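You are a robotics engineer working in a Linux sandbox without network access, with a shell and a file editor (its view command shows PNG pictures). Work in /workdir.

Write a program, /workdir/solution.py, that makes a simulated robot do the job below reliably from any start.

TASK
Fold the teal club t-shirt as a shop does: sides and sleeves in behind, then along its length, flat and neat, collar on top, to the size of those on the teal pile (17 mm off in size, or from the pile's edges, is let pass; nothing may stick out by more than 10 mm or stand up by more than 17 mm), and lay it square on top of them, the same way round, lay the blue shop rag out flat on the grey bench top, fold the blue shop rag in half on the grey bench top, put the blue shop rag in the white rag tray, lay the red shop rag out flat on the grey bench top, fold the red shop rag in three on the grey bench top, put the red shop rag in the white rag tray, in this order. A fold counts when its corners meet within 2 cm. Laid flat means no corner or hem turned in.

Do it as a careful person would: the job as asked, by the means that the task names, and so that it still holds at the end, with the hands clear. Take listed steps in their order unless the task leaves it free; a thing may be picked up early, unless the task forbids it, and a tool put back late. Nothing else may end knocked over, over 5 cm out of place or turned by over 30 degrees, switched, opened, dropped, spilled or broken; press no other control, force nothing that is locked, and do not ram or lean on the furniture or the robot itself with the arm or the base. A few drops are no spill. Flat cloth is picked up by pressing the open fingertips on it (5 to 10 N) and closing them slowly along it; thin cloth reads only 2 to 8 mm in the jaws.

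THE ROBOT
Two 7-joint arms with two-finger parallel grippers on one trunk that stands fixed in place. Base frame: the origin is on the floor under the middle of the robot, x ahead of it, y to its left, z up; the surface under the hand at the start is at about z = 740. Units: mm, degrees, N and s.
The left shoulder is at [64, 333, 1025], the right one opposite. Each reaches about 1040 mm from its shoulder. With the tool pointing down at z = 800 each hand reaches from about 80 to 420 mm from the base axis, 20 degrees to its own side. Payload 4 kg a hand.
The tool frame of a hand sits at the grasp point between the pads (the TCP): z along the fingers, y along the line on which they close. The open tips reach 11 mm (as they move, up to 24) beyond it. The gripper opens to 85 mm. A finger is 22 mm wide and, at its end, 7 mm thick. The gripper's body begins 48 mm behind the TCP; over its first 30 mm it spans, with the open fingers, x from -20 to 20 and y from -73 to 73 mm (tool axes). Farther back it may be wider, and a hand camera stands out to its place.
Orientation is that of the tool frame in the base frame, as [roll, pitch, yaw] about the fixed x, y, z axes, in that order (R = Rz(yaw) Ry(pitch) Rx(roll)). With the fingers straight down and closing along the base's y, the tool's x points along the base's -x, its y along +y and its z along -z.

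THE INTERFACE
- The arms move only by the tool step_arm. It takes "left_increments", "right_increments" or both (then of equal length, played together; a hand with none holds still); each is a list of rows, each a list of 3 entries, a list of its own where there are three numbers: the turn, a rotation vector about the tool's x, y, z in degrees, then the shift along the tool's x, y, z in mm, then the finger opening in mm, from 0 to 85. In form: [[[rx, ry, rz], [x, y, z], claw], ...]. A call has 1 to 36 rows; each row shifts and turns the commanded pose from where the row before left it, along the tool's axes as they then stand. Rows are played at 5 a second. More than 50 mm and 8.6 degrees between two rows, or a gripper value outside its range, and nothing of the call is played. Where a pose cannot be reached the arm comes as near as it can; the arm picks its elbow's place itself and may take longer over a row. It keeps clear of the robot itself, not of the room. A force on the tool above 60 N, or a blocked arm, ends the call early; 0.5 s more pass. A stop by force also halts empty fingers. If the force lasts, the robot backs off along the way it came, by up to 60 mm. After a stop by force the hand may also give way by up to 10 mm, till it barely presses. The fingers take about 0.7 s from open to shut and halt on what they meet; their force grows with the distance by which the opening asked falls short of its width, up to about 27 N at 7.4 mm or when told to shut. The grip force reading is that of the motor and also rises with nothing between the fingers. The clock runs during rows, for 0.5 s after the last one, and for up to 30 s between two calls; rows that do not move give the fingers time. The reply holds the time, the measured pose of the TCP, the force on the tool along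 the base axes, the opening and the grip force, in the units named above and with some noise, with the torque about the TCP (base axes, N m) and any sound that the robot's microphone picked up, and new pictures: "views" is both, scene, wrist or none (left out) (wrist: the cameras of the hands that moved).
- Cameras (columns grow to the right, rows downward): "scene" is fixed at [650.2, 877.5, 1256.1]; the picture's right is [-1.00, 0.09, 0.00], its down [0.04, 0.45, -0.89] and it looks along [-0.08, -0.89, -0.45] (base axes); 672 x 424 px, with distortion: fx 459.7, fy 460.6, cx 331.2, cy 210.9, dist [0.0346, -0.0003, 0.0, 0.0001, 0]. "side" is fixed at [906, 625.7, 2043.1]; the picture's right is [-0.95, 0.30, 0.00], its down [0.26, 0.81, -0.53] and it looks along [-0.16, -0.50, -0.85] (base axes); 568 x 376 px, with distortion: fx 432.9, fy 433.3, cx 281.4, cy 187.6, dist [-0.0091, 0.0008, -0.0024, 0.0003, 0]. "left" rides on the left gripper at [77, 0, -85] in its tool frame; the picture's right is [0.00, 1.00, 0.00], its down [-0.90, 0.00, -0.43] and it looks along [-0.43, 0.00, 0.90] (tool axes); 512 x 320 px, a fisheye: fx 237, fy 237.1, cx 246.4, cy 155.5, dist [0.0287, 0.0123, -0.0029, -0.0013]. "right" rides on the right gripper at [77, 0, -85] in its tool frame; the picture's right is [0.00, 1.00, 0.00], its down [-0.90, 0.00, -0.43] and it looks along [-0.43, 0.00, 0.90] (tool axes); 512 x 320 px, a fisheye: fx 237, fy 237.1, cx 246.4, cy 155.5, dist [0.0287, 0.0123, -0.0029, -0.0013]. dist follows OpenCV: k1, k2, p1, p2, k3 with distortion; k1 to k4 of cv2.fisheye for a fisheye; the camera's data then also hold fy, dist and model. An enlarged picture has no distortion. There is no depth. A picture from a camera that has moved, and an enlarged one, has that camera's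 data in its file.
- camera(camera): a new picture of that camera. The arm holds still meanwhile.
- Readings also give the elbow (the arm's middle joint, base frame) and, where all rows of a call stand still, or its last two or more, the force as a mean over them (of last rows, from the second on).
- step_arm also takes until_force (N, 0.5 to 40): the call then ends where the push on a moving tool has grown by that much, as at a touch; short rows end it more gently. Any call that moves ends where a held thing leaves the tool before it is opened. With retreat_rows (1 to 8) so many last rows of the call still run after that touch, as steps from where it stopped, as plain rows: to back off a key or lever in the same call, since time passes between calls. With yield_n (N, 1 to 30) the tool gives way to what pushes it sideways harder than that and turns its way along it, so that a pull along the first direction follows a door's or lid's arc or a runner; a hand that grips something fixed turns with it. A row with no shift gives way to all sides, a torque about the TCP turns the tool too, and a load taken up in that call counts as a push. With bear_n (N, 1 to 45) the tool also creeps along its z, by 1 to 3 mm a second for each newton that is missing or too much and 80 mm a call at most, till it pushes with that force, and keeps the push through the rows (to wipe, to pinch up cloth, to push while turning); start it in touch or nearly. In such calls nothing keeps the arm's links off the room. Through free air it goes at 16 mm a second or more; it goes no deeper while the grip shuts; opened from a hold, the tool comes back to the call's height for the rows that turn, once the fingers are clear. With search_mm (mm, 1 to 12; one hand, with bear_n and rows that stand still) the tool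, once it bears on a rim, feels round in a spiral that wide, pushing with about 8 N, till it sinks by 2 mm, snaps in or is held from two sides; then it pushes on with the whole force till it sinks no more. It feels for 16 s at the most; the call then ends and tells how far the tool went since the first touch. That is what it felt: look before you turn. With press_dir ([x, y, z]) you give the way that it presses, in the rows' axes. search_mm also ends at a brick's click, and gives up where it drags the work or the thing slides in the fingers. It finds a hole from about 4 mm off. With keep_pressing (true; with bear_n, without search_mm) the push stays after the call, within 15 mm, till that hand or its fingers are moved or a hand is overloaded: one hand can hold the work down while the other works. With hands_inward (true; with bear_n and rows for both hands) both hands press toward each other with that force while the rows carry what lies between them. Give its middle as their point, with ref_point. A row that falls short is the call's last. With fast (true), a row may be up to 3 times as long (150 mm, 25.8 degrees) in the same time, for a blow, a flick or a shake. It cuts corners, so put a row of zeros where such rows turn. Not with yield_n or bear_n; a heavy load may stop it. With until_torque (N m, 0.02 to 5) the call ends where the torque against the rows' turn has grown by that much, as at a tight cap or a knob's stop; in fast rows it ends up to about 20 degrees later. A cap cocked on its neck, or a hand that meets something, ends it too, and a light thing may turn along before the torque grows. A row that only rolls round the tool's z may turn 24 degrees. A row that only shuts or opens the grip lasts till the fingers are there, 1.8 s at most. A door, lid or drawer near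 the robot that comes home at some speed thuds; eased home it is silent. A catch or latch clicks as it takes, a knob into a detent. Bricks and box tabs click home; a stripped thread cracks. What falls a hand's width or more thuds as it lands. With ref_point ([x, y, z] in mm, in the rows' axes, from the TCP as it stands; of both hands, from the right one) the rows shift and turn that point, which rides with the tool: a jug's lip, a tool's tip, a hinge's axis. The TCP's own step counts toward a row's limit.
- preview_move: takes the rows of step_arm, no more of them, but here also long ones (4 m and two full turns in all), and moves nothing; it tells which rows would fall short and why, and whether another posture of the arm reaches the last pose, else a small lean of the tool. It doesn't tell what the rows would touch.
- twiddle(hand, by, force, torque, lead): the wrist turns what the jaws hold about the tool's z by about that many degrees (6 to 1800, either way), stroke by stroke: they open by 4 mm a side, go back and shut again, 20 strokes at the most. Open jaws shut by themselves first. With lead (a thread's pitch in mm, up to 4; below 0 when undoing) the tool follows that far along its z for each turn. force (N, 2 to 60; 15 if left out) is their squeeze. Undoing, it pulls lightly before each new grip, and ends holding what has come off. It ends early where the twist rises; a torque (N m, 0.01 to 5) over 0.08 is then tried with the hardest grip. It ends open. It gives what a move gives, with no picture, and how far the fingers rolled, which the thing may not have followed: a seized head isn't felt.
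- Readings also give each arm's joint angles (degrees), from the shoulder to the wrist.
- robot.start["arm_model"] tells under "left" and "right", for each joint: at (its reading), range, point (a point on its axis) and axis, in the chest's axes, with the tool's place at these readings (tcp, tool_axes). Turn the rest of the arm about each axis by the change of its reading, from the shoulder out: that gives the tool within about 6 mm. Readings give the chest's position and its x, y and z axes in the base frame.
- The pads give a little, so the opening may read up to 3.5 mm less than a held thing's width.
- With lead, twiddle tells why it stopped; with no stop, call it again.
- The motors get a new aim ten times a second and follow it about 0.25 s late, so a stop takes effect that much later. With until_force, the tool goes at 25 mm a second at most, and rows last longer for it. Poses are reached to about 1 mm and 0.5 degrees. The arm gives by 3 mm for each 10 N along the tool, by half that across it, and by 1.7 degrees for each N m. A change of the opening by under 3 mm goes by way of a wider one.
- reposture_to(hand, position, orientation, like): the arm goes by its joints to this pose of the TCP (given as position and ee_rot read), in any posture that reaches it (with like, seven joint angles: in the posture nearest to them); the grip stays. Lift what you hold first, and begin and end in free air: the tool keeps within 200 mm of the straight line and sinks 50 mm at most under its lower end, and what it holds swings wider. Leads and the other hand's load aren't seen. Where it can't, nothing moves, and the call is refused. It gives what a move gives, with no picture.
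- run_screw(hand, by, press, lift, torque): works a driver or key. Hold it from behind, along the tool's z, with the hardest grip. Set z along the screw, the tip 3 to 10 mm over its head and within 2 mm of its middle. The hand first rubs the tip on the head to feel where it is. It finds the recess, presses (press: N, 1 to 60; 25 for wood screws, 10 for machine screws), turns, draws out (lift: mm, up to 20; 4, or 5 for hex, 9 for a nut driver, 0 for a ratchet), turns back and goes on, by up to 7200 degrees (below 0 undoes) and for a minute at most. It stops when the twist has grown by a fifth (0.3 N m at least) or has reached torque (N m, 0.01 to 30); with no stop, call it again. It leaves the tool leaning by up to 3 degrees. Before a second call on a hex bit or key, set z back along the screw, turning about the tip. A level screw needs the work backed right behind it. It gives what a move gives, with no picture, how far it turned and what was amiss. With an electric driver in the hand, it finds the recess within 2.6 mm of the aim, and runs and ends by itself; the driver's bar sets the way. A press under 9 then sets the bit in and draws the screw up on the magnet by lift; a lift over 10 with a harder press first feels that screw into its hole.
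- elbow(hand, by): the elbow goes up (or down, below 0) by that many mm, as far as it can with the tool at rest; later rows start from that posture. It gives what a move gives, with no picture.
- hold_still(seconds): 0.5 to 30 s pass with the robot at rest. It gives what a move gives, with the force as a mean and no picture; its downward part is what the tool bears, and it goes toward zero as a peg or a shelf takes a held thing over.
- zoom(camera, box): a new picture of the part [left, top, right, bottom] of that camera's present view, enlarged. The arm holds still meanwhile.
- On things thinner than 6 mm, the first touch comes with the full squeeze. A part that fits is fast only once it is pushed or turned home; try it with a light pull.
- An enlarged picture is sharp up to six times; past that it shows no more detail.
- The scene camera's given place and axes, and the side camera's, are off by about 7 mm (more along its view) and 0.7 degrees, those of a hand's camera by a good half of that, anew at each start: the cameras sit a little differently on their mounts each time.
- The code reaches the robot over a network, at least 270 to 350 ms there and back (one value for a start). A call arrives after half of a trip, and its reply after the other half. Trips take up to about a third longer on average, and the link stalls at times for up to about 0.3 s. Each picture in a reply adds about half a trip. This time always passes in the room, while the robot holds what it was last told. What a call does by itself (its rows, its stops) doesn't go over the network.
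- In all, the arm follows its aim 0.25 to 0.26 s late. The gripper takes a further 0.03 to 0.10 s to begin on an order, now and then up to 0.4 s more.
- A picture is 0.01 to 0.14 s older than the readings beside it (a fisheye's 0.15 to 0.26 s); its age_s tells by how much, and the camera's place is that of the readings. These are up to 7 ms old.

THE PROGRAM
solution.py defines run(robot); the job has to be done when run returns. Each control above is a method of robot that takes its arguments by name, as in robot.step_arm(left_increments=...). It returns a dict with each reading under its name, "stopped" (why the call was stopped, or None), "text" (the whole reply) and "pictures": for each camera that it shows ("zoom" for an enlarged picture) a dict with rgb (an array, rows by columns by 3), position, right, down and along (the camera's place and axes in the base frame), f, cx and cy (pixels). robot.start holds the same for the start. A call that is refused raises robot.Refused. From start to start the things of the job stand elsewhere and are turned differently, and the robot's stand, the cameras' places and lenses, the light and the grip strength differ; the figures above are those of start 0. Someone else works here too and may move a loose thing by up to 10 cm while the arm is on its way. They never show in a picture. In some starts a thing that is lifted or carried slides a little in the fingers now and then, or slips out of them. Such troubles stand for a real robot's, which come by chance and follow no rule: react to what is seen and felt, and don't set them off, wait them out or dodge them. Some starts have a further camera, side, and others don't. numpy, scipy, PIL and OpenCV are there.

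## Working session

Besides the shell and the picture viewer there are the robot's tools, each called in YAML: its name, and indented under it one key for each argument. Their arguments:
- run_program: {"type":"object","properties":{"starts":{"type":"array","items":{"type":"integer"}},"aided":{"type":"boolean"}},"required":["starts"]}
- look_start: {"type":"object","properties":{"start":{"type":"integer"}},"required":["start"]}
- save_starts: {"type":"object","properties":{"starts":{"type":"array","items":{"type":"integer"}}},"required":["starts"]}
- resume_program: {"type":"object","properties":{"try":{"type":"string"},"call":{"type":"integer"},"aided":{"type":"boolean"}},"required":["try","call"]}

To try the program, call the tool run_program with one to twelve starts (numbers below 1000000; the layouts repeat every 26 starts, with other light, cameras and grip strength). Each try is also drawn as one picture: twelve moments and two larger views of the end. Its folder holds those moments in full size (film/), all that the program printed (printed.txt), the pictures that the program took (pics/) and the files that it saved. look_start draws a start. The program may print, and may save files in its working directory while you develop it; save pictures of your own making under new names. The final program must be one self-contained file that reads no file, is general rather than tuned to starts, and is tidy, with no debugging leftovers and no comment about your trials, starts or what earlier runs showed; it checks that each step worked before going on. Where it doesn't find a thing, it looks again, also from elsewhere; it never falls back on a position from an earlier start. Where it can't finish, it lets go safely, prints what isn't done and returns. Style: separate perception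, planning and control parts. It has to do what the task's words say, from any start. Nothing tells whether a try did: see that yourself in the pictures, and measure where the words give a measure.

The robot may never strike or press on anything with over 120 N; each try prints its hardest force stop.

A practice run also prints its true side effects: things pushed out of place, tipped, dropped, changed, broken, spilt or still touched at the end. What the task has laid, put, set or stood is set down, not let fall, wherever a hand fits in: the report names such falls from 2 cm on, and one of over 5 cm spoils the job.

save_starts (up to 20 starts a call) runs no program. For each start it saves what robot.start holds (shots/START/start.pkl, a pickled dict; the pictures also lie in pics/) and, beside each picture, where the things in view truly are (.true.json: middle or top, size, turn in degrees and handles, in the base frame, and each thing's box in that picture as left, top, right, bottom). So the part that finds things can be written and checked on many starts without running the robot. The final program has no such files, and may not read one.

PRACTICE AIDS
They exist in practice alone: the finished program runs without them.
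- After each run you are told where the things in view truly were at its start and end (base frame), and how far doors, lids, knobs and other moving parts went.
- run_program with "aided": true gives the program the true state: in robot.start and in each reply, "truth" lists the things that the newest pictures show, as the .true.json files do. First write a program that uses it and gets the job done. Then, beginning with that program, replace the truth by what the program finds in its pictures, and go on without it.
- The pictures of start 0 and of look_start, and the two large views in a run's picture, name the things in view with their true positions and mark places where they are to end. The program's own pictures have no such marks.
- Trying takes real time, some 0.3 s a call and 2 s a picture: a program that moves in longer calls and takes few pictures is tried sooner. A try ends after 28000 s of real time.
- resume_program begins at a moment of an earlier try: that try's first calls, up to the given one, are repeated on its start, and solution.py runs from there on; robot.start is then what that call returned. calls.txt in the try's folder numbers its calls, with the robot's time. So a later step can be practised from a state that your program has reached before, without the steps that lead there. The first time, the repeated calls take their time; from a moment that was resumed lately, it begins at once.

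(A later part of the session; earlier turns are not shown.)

run_program:
  starts: [104,105,106,107,109,111,113,116,118,122,125,127]

```text
start 104: the program ran to its end; ended at 1665 s after 531 calls; force stops 0; side effects: none; picture: runs/072_start104/film.png
truly, at the start (base frame, mm): teal club t-shirt middle [408.0, 25.0, 772.0], its own corners (two of the hem, then the upper outer ends) [[396.0, 103.0, 741.0], [411.0, 32.0, 741.0], [314.0, -33.0, 741.0], [479.0, 86.0, 741.0]], the middle of its top edge [393.0, -61.0, 745.0], 21% lying open; blue shop rag middle [627.0, 401.0, 756.0], its own corners [[677.0, 325.0, 741.0], [665.0, 438.0, 741.0], [523.0, 416.0, 741.0], [551.0, 303.0, 741.0]], 31% lying open; grey bench top top [610.0, -10.0, 740.0], turned -90.0 degrees; white rag tray top [341.0, -432.0, 744.0], turned -89.0 degrees; red shop rag middle [587.0, -444.0, 761.0], its own corners [[574.0, -444.0, 741.0], [520.0, -406.0, 761.0], [517.0, -448.0, 768.0], [705.0, -503.0, 752.0]], 22% lying open; white rag tray middle [341.0, -432.0, 754.0], turned -89.0 degrees
truly, at the end (base frame, mm): teal club t-shirt middle [363.0, 441.0, 794.0], its own corners (two of the hem, then the upper outer ends) [[449.0, 488.0, 787.0], [457.0, 404.0, 788.0], [389.0, 457.0, 794.0], [394.0, 437.0, 800.0]], the middle of its top edge [471.0, 486.0, 790.0], 27% lying open; blue shop rag middle [338.0, -424.0, 746.0], its own corners [[277.0, -285.0, 746.0], [296.0, -542.0, 757.0], [270.0, -558.0, 745.0], [276.0, -290.0, 745.0]], 51% lying open; grey bench top top [610.0, -10.0, 740.0], turned -90.0 degrees; white rag tray top [351.0, -429.0, 744.0], turned -92.0 degrees; red shop rag middle [350.0, -430.0, 750.0], its own corners [[388.0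, -293.0, 749.0], [389.0, -568.0, 748.0], [312.0, -563.0, 766.0], [327.0, -301.0, 771.0]], 36% lying open; folded club t-shirt middle [369.0, 432.0, 771.0], turned -77.0 degrees; white rag tray middle [351.0, -429.0, 754.0], turned -92.0 degrees; folded club t-shirt middle [380.0, 445.0, 750.0], turned -80.0 degrees
  218 s  the t-shirt lies flat: 420 x 326 mm
  262 s  the t-shirt has its sides folded in: 427 x 170 mm
  307 s  the t-shirt is folded: 221 x 177 mm
  372 s  the t-shirt is on the pile: 227 x 202 mm
  372 s  the t-shirt does not lie square on the pile
  620 s  the t-shirt lies flat: 422 x 323 mm
  666 s  the t-shirt has its sides folded in: 425 x 168 mm
  703 s  the t-shirt is folded: 219 x 172 mm
  772 s  the t-shirt is on the pile: 237 x 194 mm
  876 s  the fingers are empty
 1259 s  the blue rag lies flat: 272 x 274 mm
 1282 s  the blue rag is folded: 136 x 277 mm
 1318 s  the blue rag is in the tray: 136 x 273 mm
 1410 s  the red rag lies flat: 272 x 275 mm
 1430 s  the red rag is folded: 96 x 279 mm
 1430 s  the red rag is not folded neatly
 1599 s  the red rag lies flat: 269 x 275 mm
 1620 s  the red rag is folded: 97 x 278 mm
 1664 s  the red rag is in the tray: 86 x 272 mm
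 1664 s  all is done

start 105: the program ran to its end; ended at 958 s after 273 calls; force stops 0; side effects: none; picture: runs/072_start105/film.png
truly, at the start (base frame, mm): teal club t-shirt middle [425.0, 122.0, 772.0], its own corners (two of the hem, then the upper outer ends) [[420.0, 201.0, 741.0], [429.0, 129.0, 741.0], [327.0, 72.0, 741.0], [502.0, 177.0, 741.0]], the middle of its top edge [403.0, 38.0, 745.0], 20% lying open; blue shop rag middle [637.0, 501.0, 773.0], its own corners [[694.0, 435.0, 766.0], [668.0, 539.0, 741.0], [542.0, 518.0, 782.0], [592.0, 403.0, 742.0]], 32% lying open; grey bench top top [610.0, 90.0, 740.0], turned -90.0 degrees; white rag tray top [335.0, -296.0, 744.0], turned -86.0 degrees; red shop rag middle [587.0, -344.0, 761.0], its own corners [[574.0, -344.0, 741.0], [520.0, -306.0, 761.0], [517.0, -348.0, 768.0], [705.0, -403.0, 752.0]], 22% lying open; white rag tray middle [335.0, -296.0, 754.0], turned -86.0 degrees
truly, at the end (base frame, mm): teal club t-shirt middle [506.0, 535.0, 794.0], its own corners (two of the hem, then the upper outer ends) [[577.0, 583.0, 787.0], [609.0, 485.0, 789.0], [547.0, 562.0, 790.0], [552.0, 492.0, 795.0]], the middle of its top edge [617.0, 572.0, 781.0], 29% lying open; blue shop rag middle [321.0, -299.0, 746.0], its own corners [[274.0, -437.0, 752.0], [271.0, -439.0, 745.0], [245.0, -174.0, 745.0], [246.0, -172.0, 746.0]], 52% lying open; grey bench top top [610.0, 90.0, 740.0], turned -90.0 degrees; white rag tray top [335.0, -296.0, 744.0], turned -86.0 degrees; red shop rag middle [330.0, -292.0, 751.0], its own corners [[385.0, -414.0, 748.0], [311.0, -432.0, 766.0], [279.0, -162.0, 756.0], [345.0, -147.0, 753.0]], 38% lying open; white rag tray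 middle [335.0, -296.0, 754.0], turned -86.0 degrees; folded club t-shirt middle [505.0, 531.0, 771.0], turned -83.0 degrees; folded club t-shirt middle [517.0, 541.0, 750.0], turned -85.0 degrees
  403 s  the t-shirt lies flat: 414 x 325 mm
  458 s  the t-shirt has its sides folded in: 427 x 171 mm
  502 s  the t-shirt is folded: 218 x 174 mm
  559 s  the t-shirt is on the pile: 242 x 201 mm
  704 s  the blue rag lies flat: 271 x 269 mm
  731 s  the blue rag is folded: 137 x 275 mm
  773 s  the blue rag is in the tray: 136 x 275 mm
  870 s  the red rag lies flat: 272 x 274 mm
  890 s  the red rag is folded: 95 x 279 mm
  909 s  the fingers did not get the fold
  915 s  the red rag is folded: 94 x 276 mm
  957 s  the red rag is in the tray: 93 x 278 mm
  957 s  all is done

start 106: the program ran to its end; ended at 973 s after 297 calls; force stops 0; side effects: none; picture: runs/072_start106/film.png
truly, at the start (base frame, mm): teal club t-shirt middle [433.0, 114.0, 772.0], its own corners (two of the hem, then the upper outer ends) [[422.0, 192.0, 741.0], [436.0, 121.0, 741.0], [338.0, 57.0, 741.0], [505.0, 174.0, 741.0]], the middle of its top edge [417.0, 28.0, 745.0], 20% lying open; blue shop rag middle [627.0, 501.0, 756.0], its own corners [[677.0, 425.0, 741.0], [665.0, 538.0, 741.0], [523.0, 516.0, 741.0], [551.0, 403.0, 741.0]], 31% lying open; grey bench top top [610.0, 90.0, 740.0], turned -90.0 degrees; white rag tray top [324.0, -340.0, 744.0], turned -93.0 degrees; red shop rag middle [587.0, -344.0, 761.0], its own corners [[574.0, -344.0, 741.0], [520.0, -306.0, 761.0], [517.0, -348.0, 768.0], [705.0, -403.0, 752.0]], 22% lying open; white rag tray middle [324.0, -340.0, 754.0], turned -93.0 degrees
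truly, at the end (base frame, mm): teal club t-shirt middle [358.0, 483.0, 793.0], its own corners (two of the hem, then the upper outer ends) [[453.0, 494.0, 788.0], [438.0, 425.0, 788.0], [402.0, 504.0, 791.0], [398.0, 441.0, 799.0]], the middle of its top edge [473.0, 453.0, 783.0], 29% lying open; blue shop rag middle [313.0, -323.0, 745.0], its own corners [[237.0, -456.0, 747.0], [238.0, -455.0, 745.0], [261.0, -177.0, 745.0], [268.0, -189.0, 757.0]], 52% lying open; grey bench top top [610.0, 90.0, 740.0], turned -90.0 degrees; white rag tray top [324.0, -341.0, 744.0], turned -93.0 degrees; red shop rag middle [318.0, -325.0, 751.0], its own corners [[355.0, -464.0, 751.0], [358.0, -195.0, 749.0], [304.0, -181.0, 760.0], [282.0, -450.0, 766.0]], 35% lying open; white rag tray middle [324.0, -341.0, 754.0], turned -93.0 degrees; folded club t-shirt middle [370.0, 485.0, 771.0], turned -102.0 degrees; folded club t-shirt middle [380.0, 483.0, 750.0], turned -104.0 degrees
  247 s  the t-shirt lies flat: 411 x 320 mm
  302 s  the t-shirt has its sides folded in: 425 x 174 mm
  351 s  the t-shirt is folded: 221 x 181 mm
  419 s  the t-shirt is on the pile: 237 x 197 mm
  557 s  the blue rag lies flat: 270 x 275 mm
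  586 s  the blue rag is folded: 136 x 275 mm
  631 s  the blue rag is in the tray: 136 x 273 mm
  813 s  the red rag lies flat: 270 x 273 mm
  838 s  the red rag is folded: 99 x 280 mm
  861 s  the fingers did not get the fold
  869 s  the red rag is folded: 99 x 279 mm
  892 s  the fingers did not get the fold
  898 s  the red rag is folded: 99 x 279 mm
  920 s  the fingers did not get the fold
  927 s  the red rag is folded: 99 x 280 mm
  972 s  the red rag is in the tray: 85 x 279 mm
  972 s  all is done

start 107: the program ran to its end; ended at 1909 s after 596 calls; force stops 0; side effects: none; picture: runs/072_start107/film.png
truly, at the start (base frame, mm): teal club t-shirt middle [436.0, 49.0, 772.0], its own corners (two of the hem, then the upper outer ends) [[433.0, 128.0, 741.0], [440.0, 56.0, 741.0], [337.0, 1.0, 741.0], [514.0, 103.0, 741.0]], the middle of its top edge [412.0, -34.0, 745.0], 20% lying open; blue shop rag middle [634.0, 395.0, 762.0], its own corners [[681.0, 326.0, 743.0], [665.0, 438.0, 741.0], [538.0, 431.0, 794.0], [563.0, 297.0, 741.0]], 27% lying open; grey bench top top [610.0, -10.0, 740.0], turned -90.0 degrees; white rag tray top [334.0, -434.0, 744.0], turned -95.0 degrees; red shop rag middle [587.0, -444.0, 761.0], its own corners [[575.0, -444.0, 741.0], [521.0, -406.0, 761.0], [517.0, -448.0, 768.0], [706.0, -502.0, 752.0]], 22% lying open; white rag tray middle [334.0, -434.0, 754.0], turned -95.0 degrees
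truly, at the end (base frame, mm): teal club t-shirt middle [454.0, 392.0, 794.0], its own corners (two of the hem, then the upper outer ends) [[532.0, 397.0, 789.0], [526.0, 317.0, 786.0], [502.0, 426.0, 801.0], [472.0, 329.0, 802.0]], the middle of its top edge [565.0, 373.0, 780.0], 27% lying open; blue shop rag middle [323.0, -413.0, 746.0], its own corners [[276.0, -271.0, 745.0], [288.0, -280.0, 766.0], [248.0, -540.0, 762.0], [243.0, -534.0, 747.0]], 52% lying open; grey bench top top [610.0, -10.0, 740.0], turned -90.0 degrees; white rag tray top [334.0, -434.0, 744.0], turned -95.0 degrees; red shop rag middle [331.0, -419.0, 751.0], its own corners [[280.0, -549.0, 756.0], [313.0, -293.0, 770.0], [384.0, -288.0, 749.0], [350.0, -561.0, 749.0]], 37% lying open; white rag tray middle [334.0, -434.0, 754.0], turned -95.0 degrees; folded club t-shirt middle [452.0, 399.0, 771.0], turned -98.0 degrees; folded club t-shirt middle [462.0, 396.0, 750.0], turned -101.0 degrees
  263 s  the t-shirt lies flat: 418 x 321 mm
  320 s  the t-shirt has its sides folded in: 426 x 165 mm
  365 s  the t-shirt is folded: 218 x 175 mm
  430 s  the t-shirt is on the pile: 225 x 195 mm
  882 s  the blue rag lies flat: 271 x 272 mm
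  922 s  the blue rag is folded: 137 x 274 mm
  927 s  the hands cannot put the blue rag in the tray
 1107 s  the blue rag lies flat: 272 x 274 mm
 1134 s  the blue rag is folded: 137 x 276 mm
 1182 s  the blue rag is in the tray: 135 x 272 mm
 1296 s  the red rag lies flat: 271 x 271 mm
 1323 s  the red rag is folded: 94 x 278 mm
 1368 s  the red rag is in the tray: 95 x 274 mm
 1368 s  the red rag does not lie neatly in the tray
 1405 s  the blue rag is in the tray: 134 x 274 mm
 1547 s  the red rag lies flat: 270 x 270 mm
 1580 s  the red rag is folded: 88 x 276 mm
 1605 s  the fingers did not get the fold
 1613 s  the red rag is folded: 88 x 275 mm
 1632 s  the fingers did not get the fold
 1638 s  the red rag is folded: 86 x 277 mm
 1663 s  the fingers did not get the fold
 1671 s  the red rag is folded: 86 x 278 mm
 1690 s  the fingers did not get the fold
 1698 s  the red rag is folded: 87 x 276 mm
 1723 s  the fingers did not get the fold
 1731 s  the red rag is folded: 87 x 277 mm
 1749 s  the fingers did not get the fold
 1756 s  the red rag is folded: 87 x 278 mm
 1756 s  the red rag cannot be picked up
 1826 s  the red rag lies flat: 270 x 270 mm
 1857 s  the red rag is folded: 92 x 274 mm
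 1908 s  the red rag is in the tray: 93 x 273 mm
 1908 s  all is done

start 109: the program ran to its end; ended at 1271 s after 368 calls; force stops 0; side effects: none; picture: runs/072_start109/film.png
truly, at the start (base frame, mm): teal club t-shirt middle [407.0, 43.0, 772.0], its own corners (two of the hem, then the upper outer ends) [[400.0, 122.0, 741.0], [411.0, 50.0, 741.0], [310.0, -9.0, 741.0], [483.0, 100.0, 741.0]], the middle of its top edge [387.0, -41.0, 745.0], 21% lying open; blue shop rag middle [629.0, 398.0, 758.0], its own corners [[679.0, 325.0, 741.0], [665.0, 438.0, 741.0], [529.0, 420.0, 758.0], [556.0, 297.0, 741.0]], 29% lying open; grey bench top top [610.0, -10.0, 740.0], turned -90.0 degrees; white rag tray top [321.0, -431.0, 744.0], turned -89.0 degrees; red shop rag middle [587.0, -444.0, 761.0], its own corners [[574.0, -444.0, 741.0], [520.0, -406.0, 761.0], [517.0, -448.0, 768.0], [705.0, -503.0, 752.0]], 22% lying open; white rag tray middle [321.0, -431.0, 754.0], turned -89.0 degrees
truly, at the end (base frame, mm): teal club t-shirt middle [394.0, 395.0, 793.0], its own corners (two of the hem, then the upper outer ends) [[482.0, 414.0, 784.0], [438.0, 319.0, 799.0], [451.0, 360.0, 802.0], [413.0, 362.0, 804.0]], the middle of its top edge [514.0, 391.0, 783.0], 29% lying open; blue shop rag middle [312.0, -429.0, 746.0], its own corners [[247.0, -567.0, 745.0], [253.0, -560.0, 763.0], [249.0, -294.0, 748.0], [250.0, -293.0, 746.0]], 51% lying open; grey bench top top [610.0, -10.0, 740.0], turned -90.0 degrees; white rag tray top [324.0, -430.0, 744.0], turned -90.0 degrees; red shop rag middle [321.0, -428.0, 751.0], its own corners [[283.0, -563.0, 767.0], [367.0, -565.0, 748.0], [362.0, -288.0, 747.0], [295.0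, -294.0, 772.0]], 35% lying open; white rag tray middle [324.0, -430.0, 754.0], turned -90.0 degrees; folded club t-shirt middle [407.0, 396.0, 771.0], turned -95.0 degrees; folded club t-shirt middle [417.0, 394.0, 750.0], turned -98.0 degrees
  309 s  the t-shirt lies flat: 413 x 326 mm
  370 s  the t-shirt has its sides folded in: 424 x 158 mm
  415 s  the t-shirt is folded: 221 x 166 mm
  470 s  the t-shirt is on the pile: 234 x 201 mm
  470 s  the t-shirt does not lie square on the pile
  785 s  the t-shirt lies flat: 414 x 325 mm
  835 s  the t-shirt has its sides folded in: 420 x 181 mm
  867 s  the t-shirt is folded: 223 x 185 mm
  936 s  the t-shirt is on the pile: 243 x 198 mm
 1046 s  the blue rag lies flat: 273 x 271 mm
 1073 s  the blue rag is folded: 137 x 275 mm
 1112 s  the blue rag is in the tray: 135 x 274 mm
 1203 s  the red rag lies flat: 271 x 275 mm
 1224 s  the red rag is folded: 89 x 277 mm
 1270 s  the red rag is in the tray: 84 x 276 mm
 1270 s  all is done

start 111: the program ran to its end; ended at 767 s after 226 calls; force stops 0; side effects: none; picture: runs/072_start111/film.png
truly, at the start (base frame, mm): teal club t-shirt middle [444.0, 90.0, 772.0], its own corners (two of the hem, then the upper outer ends) [[439.0, 169.0, 741.0], [448.0, 97.0, 741.0], [346.0, 40.0, 741.0], [521.0, 146.0, 741.0]], the middle of its top edge [423.0, 6.0, 745.0], 20% lying open; blue shop rag middle [627.0, 451.0, 756.0], its own corners [[677.0, 375.0, 741.0], [665.0, 488.0, 741.0], [523.0, 466.0, 741.0], [551.0, 353.0, 741.0]], 31% lying open; grey bench top top [610.0, 40.0, 740.0], turned -90.0 degrees; white rag tray top [320.0, -361.0, 744.0], turned -90.0 degrees; red shop rag middle [587.0, -394.0, 761.0], its own corners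 [[575.0, -394.0, 741.0], [521.0, -356.0, 761.0], [517.0, -398.0, 768.0], [706.0, -452.0, 752.0]], 22% lying open; white rag tray middle [320.0, -361.0, 754.0], turned -90.0 degrees
truly, at the end (base frame, mm): teal club t-shirt middle [375.0, 465.0, 795.0], its own corners (two of the hem, then the upper outer ends) [[446.0, 522.0, 792.0], [469.0, 451.0, 783.0], [386.0, 514.0, 800.0], [433.0, 435.0, 803.0]], the middle of its top edge [476.0, 516.0, 783.0], 27% lying open; blue shop rag middle [309.0, -360.0, 746.0], its own corners [[250.0, -502.0, 748.0], [247.0, -496.0, 745.0], [243.0, -224.0, 745.0], [242.0, -229.0, 747.0]], 53% lying open; grey bench top top [610.0, 40.0, 740.0], turned -90.0 degrees; white rag tray top [320.0, -361.0, 744.0], turned -90.0 degrees; red shop rag middle [310.0, -353.0, 759.0], its own corners [[355.0, -446.0, 747.0], [278.0, -489.0, 763.0], [274.0, -221.0, 765.0], [349.0, -223.0, 760.0]], 32% lying open; white rag tray middle [320.0, -361.0, 754.0], turned -90.0 degrees; folded club t-shirt middle [378.0, 468.0, 771.0], turned -62.0 degrees; folded club t-shirt middle [385.0, 473.0, 750.0], turned -65.0 degrees
  217 s  the t-shirt lies flat: 415 x 325 mm
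  284 s  the t-shirt has its sides folded in: 424 x 169 mm
  319 s  the t-shirt is folded: 214 x 178 mm
  377 s  the t-shirt is on the pile: 235 x 191 mm
  526 s  the blue rag lies flat: 272 x 273 mm
  554 s  the blue rag is folded: 138 x 276 mm
  589 s  the blue rag is in the tray: 135 x 276 mm
  699 s  the red rag lies flat: 271 x 272 mm
  723 s  the red rag is folded: 87 x 276 mm
  766 s  the red rag is in the tray: 81 x 268 mm
  766 s  all is done

start 113: the program ran to its end; ended at 775 s after 242 calls; force stops 0; side effects: none; picture: runs/072_start113/film.png
truly, at the start (base frame, mm): teal club t-shirt middle [431.0, 111.0, 772.0], its own corners (two of the hem, then the upper outer ends) [[419.0, 189.0, 741.0], [434.0, 118.0, 741.0], [336.0, 54.0, 741.0], [503.0, 172.0, 741.0]], the middle of its top edge [415.0, 26.0, 745.0], 21% lying open; blue shop rag middle [627.0, 501.0, 756.0], its own corners [[677.0, 425.0, 741.0], [665.0, 538.0, 741.0], [523.0, 516.0, 741.0], [551.0, 403.0, 741.0]], 31% lying open; grey bench top top [610.0, 90.0, 740.0], turned -90.0 degrees; white rag tray top [327.0, -319.0, 744.0], turned -90.0 degrees; red shop rag middle [587.0, -344.0, 761.0], its own corners [[575.0, -344.0, 741.0], [520.0, -306.0, 761.0], [517.0, -348.0, 768.0], [706.0, -402.0, 752.0]], 22% lying open; white rag tray middle [327.0, -319.0, 754.0], turned -90.0 degrees
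truly, at the end (base frame, mm): teal club t-shirt middle [387.0, 485.0, 794.0], its own corners (two of the hem, then the upper outer ends) [[470.0, 523.0, 786.0], [484.0, 451.0, 786.0], [420.0, 533.0, 791.0], [425.0, 467.0, 802.0]], the middle of its top edge [501.0, 499.0, 782.0], 28% lying open; blue shop rag middle [313.0, -321.0, 746.0], its own corners [[255.0, -459.0, 753.0], [251.0, -453.0, 745.0], [244.0, -185.0, 745.0], [245.0, -194.0, 756.0]], 52% lying open; grey bench top top [610.0, 90.0, 740.0], turned -90.0 degrees; white rag tray top [327.0, -319.0, 744.0], turned -90.0 degrees; red shop rag middle [322.0, -318.0, 750.0], its own corners [[356.0, -455.0, 748.0], [283.0, -449.0, 755.0], [283.0, -182.0, 762.0], [357.0, -181.0, 750.0]], 38% lying open; white rag tray middle [327.0, -319.0, 754.0], turned -90.0 degrees; folded club t-shirt middle [390.0, 484.0, 771.0], turned -85.0 degrees; folded club t-shirt middle [402.0, 491.0, 750.0], turned -88.0 degrees
  288 s  the t-shirt lies flat: 418 x 325 mm
  336 s  the t-shirt has its sides folded in: 423 x 166 mm
  366 s  the t-shirt is folded: 221 x 169 mm
  436 s  the t-shirt is on the pile: 239 x 188 mm
  535 s  the blue rag lies flat: 270 x 273 mm
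  564 s  the blue rag is folded: 137 x 277 mm
  605 s  the blue rag is in the tray: 134 x 276 mm
  712 s  the red rag lies flat: 272 x 273 mm
  732 s  the red rag is folded: 96 x 278 mm
  774 s  the red rag is in the tray: 93 x 273 mm
  774 s  all is done

start 116: the program ran to its end; ended at 1800 s after 568 calls; force stops 0; side effects: none; picture: runs/072_start116/film.png
truly, at the start (base frame, mm): teal club t-shirt middle [459.0, 7.0, 772.0], its own corners (two of the hem, then the upper outer ends) [[455.0, 86.0, 741.0], [463.0, 14.0, 741.0], [361.0, -42.0, 741.0], [536.0, 62.0, 741.0]], the middle of its top edge [437.0, -77.0, 745.0], 21% lying open; blue shop rag middle [630.0, 397.0, 758.0], its own corners [[677.0, 326.0, 741.0], [665.0, 438.0, 741.0], [523.0, 418.0, 744.0], [557.0, 298.0, 741.0]], 29% lying open; grey bench top top [610.0, -10.0, 740.0], turned -90.0 degrees; white rag tray top [340.0, -391.0, 744.0], turned -94.0 degrees; red shop rag middle [587.0, -444.0, 761.0], its own corners [[574.0, -444.0, 741.0], [520.0, -406.0, 761.0], [517.0, -448.0, 768.0], [705.0, -503.0, 752.0]], 22% lying open; white rag tray middle [340.0, -391.0, 754.0], turned -94.0 degrees
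truly, at the end (base frame, mm): teal club t-shirt middle [411.0, 379.0, 793.0], its own corners (two of the hem, then the upper outer ends) [[439.0, 506.0, 783.0], [511.0, 336.0, 783.0], [423.0, 415.0, 791.0], [459.0, 379.0, 793.0]], the middle of its top edge [509.0, 442.0, 778.0], 31% lying open; blue shop rag middle [339.0, -387.0, 746.0], its own corners [[422.0, -261.0, 748.0], [393.0, -247.0, 745.0], [397.0, -521.0, 745.0], [379.0, -518.0, 745.0]], 52% lying open; grey bench top top [610.0, -10.0, 740.0], turned -90.0 degrees; white rag tray top [340.0, -391.0, 744.0], turned -94.0 degrees; red shop rag middle [337.0, -390.0, 752.0], its own corners [[367.0, -535.0, 749.0], [291.0, -520.0, 763.0], [302.0, -248.0, 756.0], [406.0, -267.0, 754.0]], 36% lying open; white rag tray middle [340.0, -391.0, 754.0], turned -94.0 degrees; folded club t-shirt middle [410.0, 376.0, 771.0], turned -60.0 degrees; folded club t-shirt middle [416.0, 381.0, 750.0], turned -63.0 degrees
  371 s  the t-shirt lies flat: 414 x 325 mm
  433 s  the t-shirt has its sides folded in: 425 x 171 mm
  433 s  the hands cannot fold the hem up
  759 s  the t-shirt lies flat: 419 x 322 mm
  819 s  the t-shirt has its sides folded in: 421 x 166 mm
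  864 s  the t-shirt is folded: 226 x 184 mm
  922 s  the t-shirt is on the pile: 233 x 216 mm
 1451 s  the blue rag lies flat: 273 x 274 mm
 1468 s  the fingers did not get the fold
 1533 s  the blue rag lies flat: 273 x 274 mm
 1562 s  the blue rag is folded: 135 x 273 mm
 1603 s  the blue rag is in the tray: 135 x 277 mm
 1734 s  the red rag lies flat: 271 x 272 mm
 1754 s  the red rag is folded: 96 x 279 mm
 1798 s  the red rag is in the tray: 89 x 277 mm
 1798 s  not done: the t-shirt does not lie square on the pile; the blue rag had a curled corner when it was folded

start 118: the program ran to its end; ended at 2061 s after 646 calls; force stops 0; side effects: none; picture: runs/072_start118/film.png
truly, at the start (base frame, mm): teal club t-shirt middle [459.0, 107.0, 772.0], its own corners (two of the hem, then the upper outer ends) [[455.0, 186.0, 741.0], [463.0, 114.0, 741.0], [361.0, 58.0, 741.0], [536.0, 162.0, 741.0]], the middle of its top edge [437.0, 23.0, 745.0], 21% lying open; blue shop rag middle [632.0, 497.0, 758.0], its own corners [[680.0, 425.0, 742.0], [665.0, 538.0, 741.0], [535.0, 525.0, 776.0], [551.0, 402.0, 741.0]], 29% lying open; grey bench top top [610.0, 90.0, 740.0], turned -90.0 degrees; white rag tray top [413.0, -166.0, 744.0], turned 15.0 degrees; red shop rag middle [587.0, -344.0, 761.0], its own corners [[574.0, -344.0, 741.0], [520.0, -306.0, 761.0], [517.0, -348.0, 768.0], [705.0, -403.0, 752.0]], 22% lying open; white rag tray middle [413.0, -166.0, 754.0], turned 15.0 degrees
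truly, at the end (base frame, mm): teal club t-shirt middle [400.0, 143.0, 760.0], its own corners (two of the hem, then the upper outer ends) [[475.0, 273.0, 741.0], [378.0, 262.0, 742.0], [391.0, 133.0, 741.0], [294.0, 126.0, 742.0]], the middle of its top edge [342.0, -38.0, 741.0], 36% lying open; blue shop rag middle [363.0, 71.0, 754.0], its own corners [[424.0, 166.0, 756.0], [340.0, 159.0, 756.0], [323.0, 51.0, 742.0], [332.0, -23.0, 768.0]], 34% lying open; grey bench top top [610.0, 90.0, 740.0], turned -90.0 degrees; white rag tray top [411.0, -166.0, 744.0], turned 15.0 degrees; red shop rag middle [712.0, -246.0, 746.0], its own corners [[799.0, -111.0, 758.0], [611.0, -113.0, 753.0], [602.0, -384.0, 748.0], [816.0, -363.0, 757.0]], 74% lying open; white rag tray middle [411.0, -166.0, 754.0], turned 15.0 degrees
  179 s  the t-shirt lies flat: 406 x 366 mm
  266 s  the t-shirt has its sides folded in: 423 x 173 mm
  289 s  the t-shirt is folded: 222 x 173 mm
  348 s  the t-shirt is folded: 207 x 182 mm
  348 s  the t-shirt is not folded neatly to size
  524 s  the t-shirt lies flat: 409 x 323 mm
  590 s  the t-shirt has its sides folded in: 420 x 176 mm
  619 s  the t-shirt is folded: 219 x 179 mm
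  686 s  the t-shirt is folded: 208 x 190 mm
  755 s  the t-shirt is on the pile: 222 x 214 mm
  755 s  the t-shirt does not lie square on the pile
  995 s  the t-shirt does not come to lie flat
 1132 s  the blue rag is not to be found
 1160 s  the blue rag is not to be found
 1192 s  the blue rag is not to be found
 1218 s  the blue rag is not to be found
 1244 s  the blue rag is not to be found
 1269 s  the blue rag is not to be found
 1294 s  the blue rag is not to be found
 1319 s  the blue rag is not to be found
 1344 s  the blue rag is not to be found
 1370 s  the blue rag is not to be found
 1397 s  the blue rag is not to be found
 1423 s  the blue rag is not to be found
 1839 s  the red rag lies flat: 268 x 274 mm
 1839 s  the hands cannot fold the red rag
 2026 s  the red rag lies flat: 271 x 274 mm
 2026 s  the hands cannot fold the red rag
 2060 s  not done: the t-shirt is not folded and put away; the blue rag is not folded and put away; the red rag is not folded and put away

start 122: the program ran to its end; ended at 1494 s after 464 calls; force stops 0; side effects: none; picture: runs/072_start122/film.png
truly, at the start (base frame, mm): teal club t-shirt middle [438.0, 114.0, 772.0], its own corners (two of the hem, then the upper outer ends) [[428.0, 192.0, 741.0], [441.0, 121.0, 741.0], [342.0, 58.0, 741.0], [511.0, 173.0, 741.0]], the middle of its top edge [421.0, 29.0, 745.0], 20% lying open; blue shop rag middle [627.0, 501.0, 756.0], its own corners [[677.0, 425.0, 741.0], [665.0, 538.0, 741.0], [523.0, 516.0, 741.0], [551.0, 403.0, 741.0]], 31% lying open; grey bench top top [610.0, 90.0, 740.0], turned -90.0 degrees; white rag tray top [341.0, -325.0, 744.0], turned -89.0 degrees; red shop rag middle [587.0, -344.0, 761.0], its own corners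 [[574.0, -344.0, 741.0], [520.0, -306.0, 761.0], [517.0, -348.0, 768.0], [705.0, -403.0, 752.0]], 22% lying open; white rag tray middle [341.0, -325.0, 754.0], turned -89.0 degrees
truly, at the end (base frame, mm): teal club t-shirt middle [366.0, 522.0, 793.0], its own corners (two of the hem, then the upper outer ends) [[470.0, 516.0, 786.0], [438.0, 449.0, 785.0], [421.0, 545.0, 792.0], [378.0, 442.0, 798.0]], the middle of its top edge [479.0, 485.0, 783.0], 27% lying open; blue shop rag middle [325.0, -323.0, 746.0], its own corners [[268.0, -459.0, 757.0], [265.0, -457.0, 755.0], [258.0, -186.0, 745.0], [263.0, -188.0, 747.0]], 51% lying open; grey bench top top [610.0, 90.0, 740.0], turned -90.0 degrees; white rag tray top [343.0, -326.0, 744.0], turned -89.0 degrees; red shop rag middle [336.0, -326.0, 750.0], its own corners [[300.0, -462.0, 755.0], [315.0, -202.0, 777.0], [370.0, -192.0, 748.0], [369.0, -466.0, 750.0]], 36% lying open; white rag tray middle [343.0, -326.0, 754.0], turned -89.0 degrees; folded club t-shirt middle [376.0, 522.0, 771.0], turned -109.0 degrees; folded club t-shirt middle [385.0, 525.0, 750.0], turned -112.0 degrees
  236 s  the t-shirt lies flat: 416 x 366 mm
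  303 s  the t-shirt has its sides folded in: 427 x 169 mm
  334 s  the t-shirt is folded: 219 x 176 mm
  413 s  the t-shirt is on the pile: 238 x 190 mm
  523 s  the fingers are empty
  790 s  the blue rag lies flat: 272 x 275 mm
  819 s  the blue rag is folded: 135 x 277 mm
  837 s  the fingers did not get the fold
  845 s  the blue rag is folded: 135 x 278 mm
  845 s  the blue rag is not folded neatly
  908 s  the blue rag lies flat: 274 x 273 mm
  933 s  the blue rag is folded: 136 x 276 mm
  933 s  the blue rag is not folded neatly
  997 s  the blue rag lies flat: 273 x 275 mm
 1021 s  the blue rag is folded: 137 x 278 mm
 1021 s  the blue rag is not folded neatly
 1153 s  the blue rag lies flat: 273 x 275 mm
 1177 s  the blue rag is folded: 137 x 275 mm
 1218 s  the blue rag is in the tray: 136 x 273 mm
 1426 s  the red rag lies flat: 271 x 273 mm
 1450 s  the red rag is folded: 96 x 277 mm
 1493 s  the red rag is in the tray: 95 x 276 mm
 1493 s  all is done

start 125: the program ran to its end; ended at 2078 s after 607 calls; force stops 0; side effects: none; picture: runs/072_start125/film.png
truly, at the start (base frame, mm): teal club t-shirt middle [461.0, 150.0, 772.0], its own corners (two of the hem, then the upper outer ends) [[460.0, 229.0, 741.0], [465.0, 156.0, 741.0], [360.0, 105.0, 741.0], [541.0, 201.0, 741.0]], the middle of its top edge [435.0, 67.0, 745.0], 20% lying open; blue shop rag middle [627.0, 501.0, 756.0], its own corners [[677.0, 425.0, 741.0], [665.0, 538.0, 741.0], [523.0, 516.0, 741.0], [551.0, 403.0, 741.0]], 31% lying open; grey bench top top [610.0, 90.0, 740.0], turned -90.0 degrees; white rag tray top [334.0, -313.0, 744.0], turned -88.0 degrees; red shop rag middle [587.0, -344.0, 761.0], its own corners [[575.0, -344.0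, 741.0], [520.0, -306.0, 761.0], [517.0, -348.0, 768.0], [706.0, -402.0, 752.0]], 22% lying open; white rag tray middle [334.0, -313.0, 754.0], turned -88.0 degrees
truly, at the end (base frame, mm): teal club t-shirt middle [556.0, 11.0, 760.0], its own corners (two of the hem, then the upper outer ends) [[552.0, 112.0, 744.0], [506.0, 134.0, 746.0], [539.0, -99.0, 775.0], [586.0, -34.0, 741.0]], the middle of its top edge [617.0, -61.0, 755.0], 33% lying open; blue shop rag middle [633.0, 468.0, 752.0], its own corners [[541.0, 418.0, 750.0], [648.0, 413.0, 741.0], [662.0, 454.0, 741.0], [701.0, 448.0, 759.0]], 39% lying open; grey bench top top [610.0, 90.0, 740.0], turned -90.0 degrees; white rag tray top [334.0, -313.0, 744.0], turned -88.0 degrees; red shop rag middle [761.0, 222.0, 743.0], its own corners [[676.0, 51.0, 741.0], [604.0, 305.0, 753.0], [852.0, 385.0, 741.0], [874.0, 171.0, 741.0]], 93% lying open
  364 s  the t-shirt lies flat: 419 x 329 mm
  416 s  the t-shirt has its sides folded in: 425 x 176 mm
  450 s  the t-shirt is folded: 223 x 179 mm
  529 s  the t-shirt is on the pile: 237 x 213 mm
  529 s  the t-shirt does not lie square on the pile
  992 s  the t-shirt does not come to lie flat
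 1402 s  the blue rag lies flat: 271 x 266 mm
 1418 s  the fingers did not get the fold
 1427 s  the blue rag lies flat: 271 x 263 mm
 1442 s  the fingers did not get the fold
 1450 s  the blue rag lies flat: 272 x 263 mm
 1471 s  the fingers did not get the fold
 1478 s  the blue rag lies flat: 273 x 264 mm
 1502 s  the fingers did not get the fold
 1509 s  the blue rag lies flat: 272 x 263 mm
 1548 s  the blue rag is folded: 138 x 259 mm
 1553 s  the hands cannot put the blue rag in the tray
 1618 s  the blue rag does not come to lie flat
 1713 s  the red rag lies flat: 265 x 270 mm
 1713 s  the hands cannot fold the red rag
 1927 s  the red rag lies flat: 271 x 273 mm
 1927 s  the hands cannot fold the red rag
 2077 s  the red rag does not come to lie flat
 2077 s  not done: the t-shirt is not folded and put away; the blue rag is not folded and put away; the red rag is not folded and put away

start 127: the program ran to its end; ended at 2071 s after 677 calls; force stops 0; side effects: none; picture: runs/072_start127/film.png
truly, at the start (base frame, mm): teal club t-shirt middle [420.0, 115.0, 772.0], its own corners (two of the hem, then the upper outer ends) [[408.0, 193.0, 741.0], [423.0, 122.0, 741.0], [326.0, 57.0, 741.0], [491.0, 177.0, 741.0]], the middle of its top edge [405.0, 29.0, 745.0], 21% lying open; blue shop rag middle [633.0, 496.0, 761.0], its own corners [[681.0, 426.0, 742.0], [665.0, 538.0, 741.0], [537.0, 527.0, 783.0], [559.0, 398.0, 741.0]], 28% lying open; grey bench top top [610.0, 90.0, 740.0], turned -90.0 degrees; white rag tray top [322.0, -311.0, 744.0], turned -87.0 degrees; red shop rag middle [587.0, -344.0, 761.0], its own corners [[574.0, -344.0, 741.0], [520.0, -306.0, 761.0], [517.0, -348.0, 768.0], [705.0, -403.0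, 752.0]], 22% lying open; white rag tray middle [322.0, -311.0, 754.0], turned -87.0 degrees
truly, at the end (base frame, mm): teal club t-shirt middle [442.0, 530.0, 792.0], its own corners (two of the hem, then the upper outer ends) [[547.0, 622.0, 753.0], [491.0, 443.0, 783.0], [479.0, 559.0, 791.0], [489.0, 466.0, 799.0]], the middle of its top edge [550.0, 499.0, 783.0], 31% lying open; blue shop rag middle [614.0, 42.0, 742.0], its own corners [[472.0, -12.0, 751.0], [472.0, -12.0, 741.0], [748.0, -29.0, 741.0], [720.0, -18.0, 766.0]], 52% lying open; grey bench top top [610.0, 90.0, 740.0], turned -90.0 degrees; white rag tray top [322.0, -311.0, 744.0], turned -87.0 degrees; red shop rag middle [607.0, -234.0, 742.0], its own corners [[746.0, -365.0, 741.0], [479.0, -372.0, 742.0], [473.0, -101.0, 741.0], [725.0, -108.0, 761.0]], 100% lying open; white rag tray middle [322.0, -311.0, 754.0], turned -87.0 degrees
  230 s  the t-shirt lies flat: 418 x 324 mm
  293 s  the t-shirt has its sides folded in: 422 x 169 mm
  339 s  the t-shirt is folded: 219 x 177 mm
  404 s  the t-shirt is on the pile: 229 x 188 mm
  404 s  the t-shirt does not lie square on the pile
  681 s  the t-shirt lies flat: 416 x 326 mm
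  758 s  the t-shirt has its sides folded in: 428 x 175 mm
  796 s  the t-shirt is folded: 218 x 186 mm
  864 s  the t-shirt is on the pile: 239 x 226 mm
  991 s  the blue rag lies flat: 273 x 273 mm
 1021 s  the blue rag is folded: 135 x 274 mm
 1041 s  the fingers did not get the fold
 1049 s  the blue rag is folded: 135 x 274 mm
 1068 s  the fingers did not get the fold
 1075 s  the blue rag is folded: 136 x 277 mm
 1094 s  the fingers did not get the fold
 1100 s  the blue rag is folded: 135 x 276 mm
 1119 s  the fingers did not get the fold
 1125 s  the blue rag is folded: 136 x 275 mm
 1144 s  the fingers did not get the fold
 1150 s  the blue rag is folded: 134 x 275 mm
 1169 s  the fingers did not get the fold
 1176 s  the blue rag is folded: 135 x 274 mm
 1176 s  the blue rag cannot be picked up
 1281 s  the blue rag lies flat: 273 x 274 mm
 1311 s  the blue rag is folded: 136 x 274 mm
 1311 s  the blue rag is not folded neatly
 1577 s  the blue rag lies flat: 273 x 275 mm
 1610 s  the blue rag is folded: 137 x 275 mm
 1634 s  the fingers are empty
 1863 s  the red rag lies flat: 258 x 263 mm
 1863 s  the hands cannot fold the red rag
 1940 s  the red rag lies flat: 275 x 274 mm
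 1940 s  the hands cannot fold the red rag
 1994 s  the red rag lies flat: 273 x 274 mm
 1994 s  the hands cannot fold the red rag
 2071 s  the red rag does not come to lie flat
 2071 s  not done: the t-shirt does not lie square on the pile; the blue rag is not folded and put away; the blue rag had a curled corner when it was folded; the red rag is not folded and put away
```

```bash
cd /workdir; ls runs/072_start104; for s in 104 118 125 127; do ls runs/072_start$s/pics | wc -l; done
```

```text
calls.txt
film
film.png
pics
printed.txt
solution.py
278
418
328
356
```

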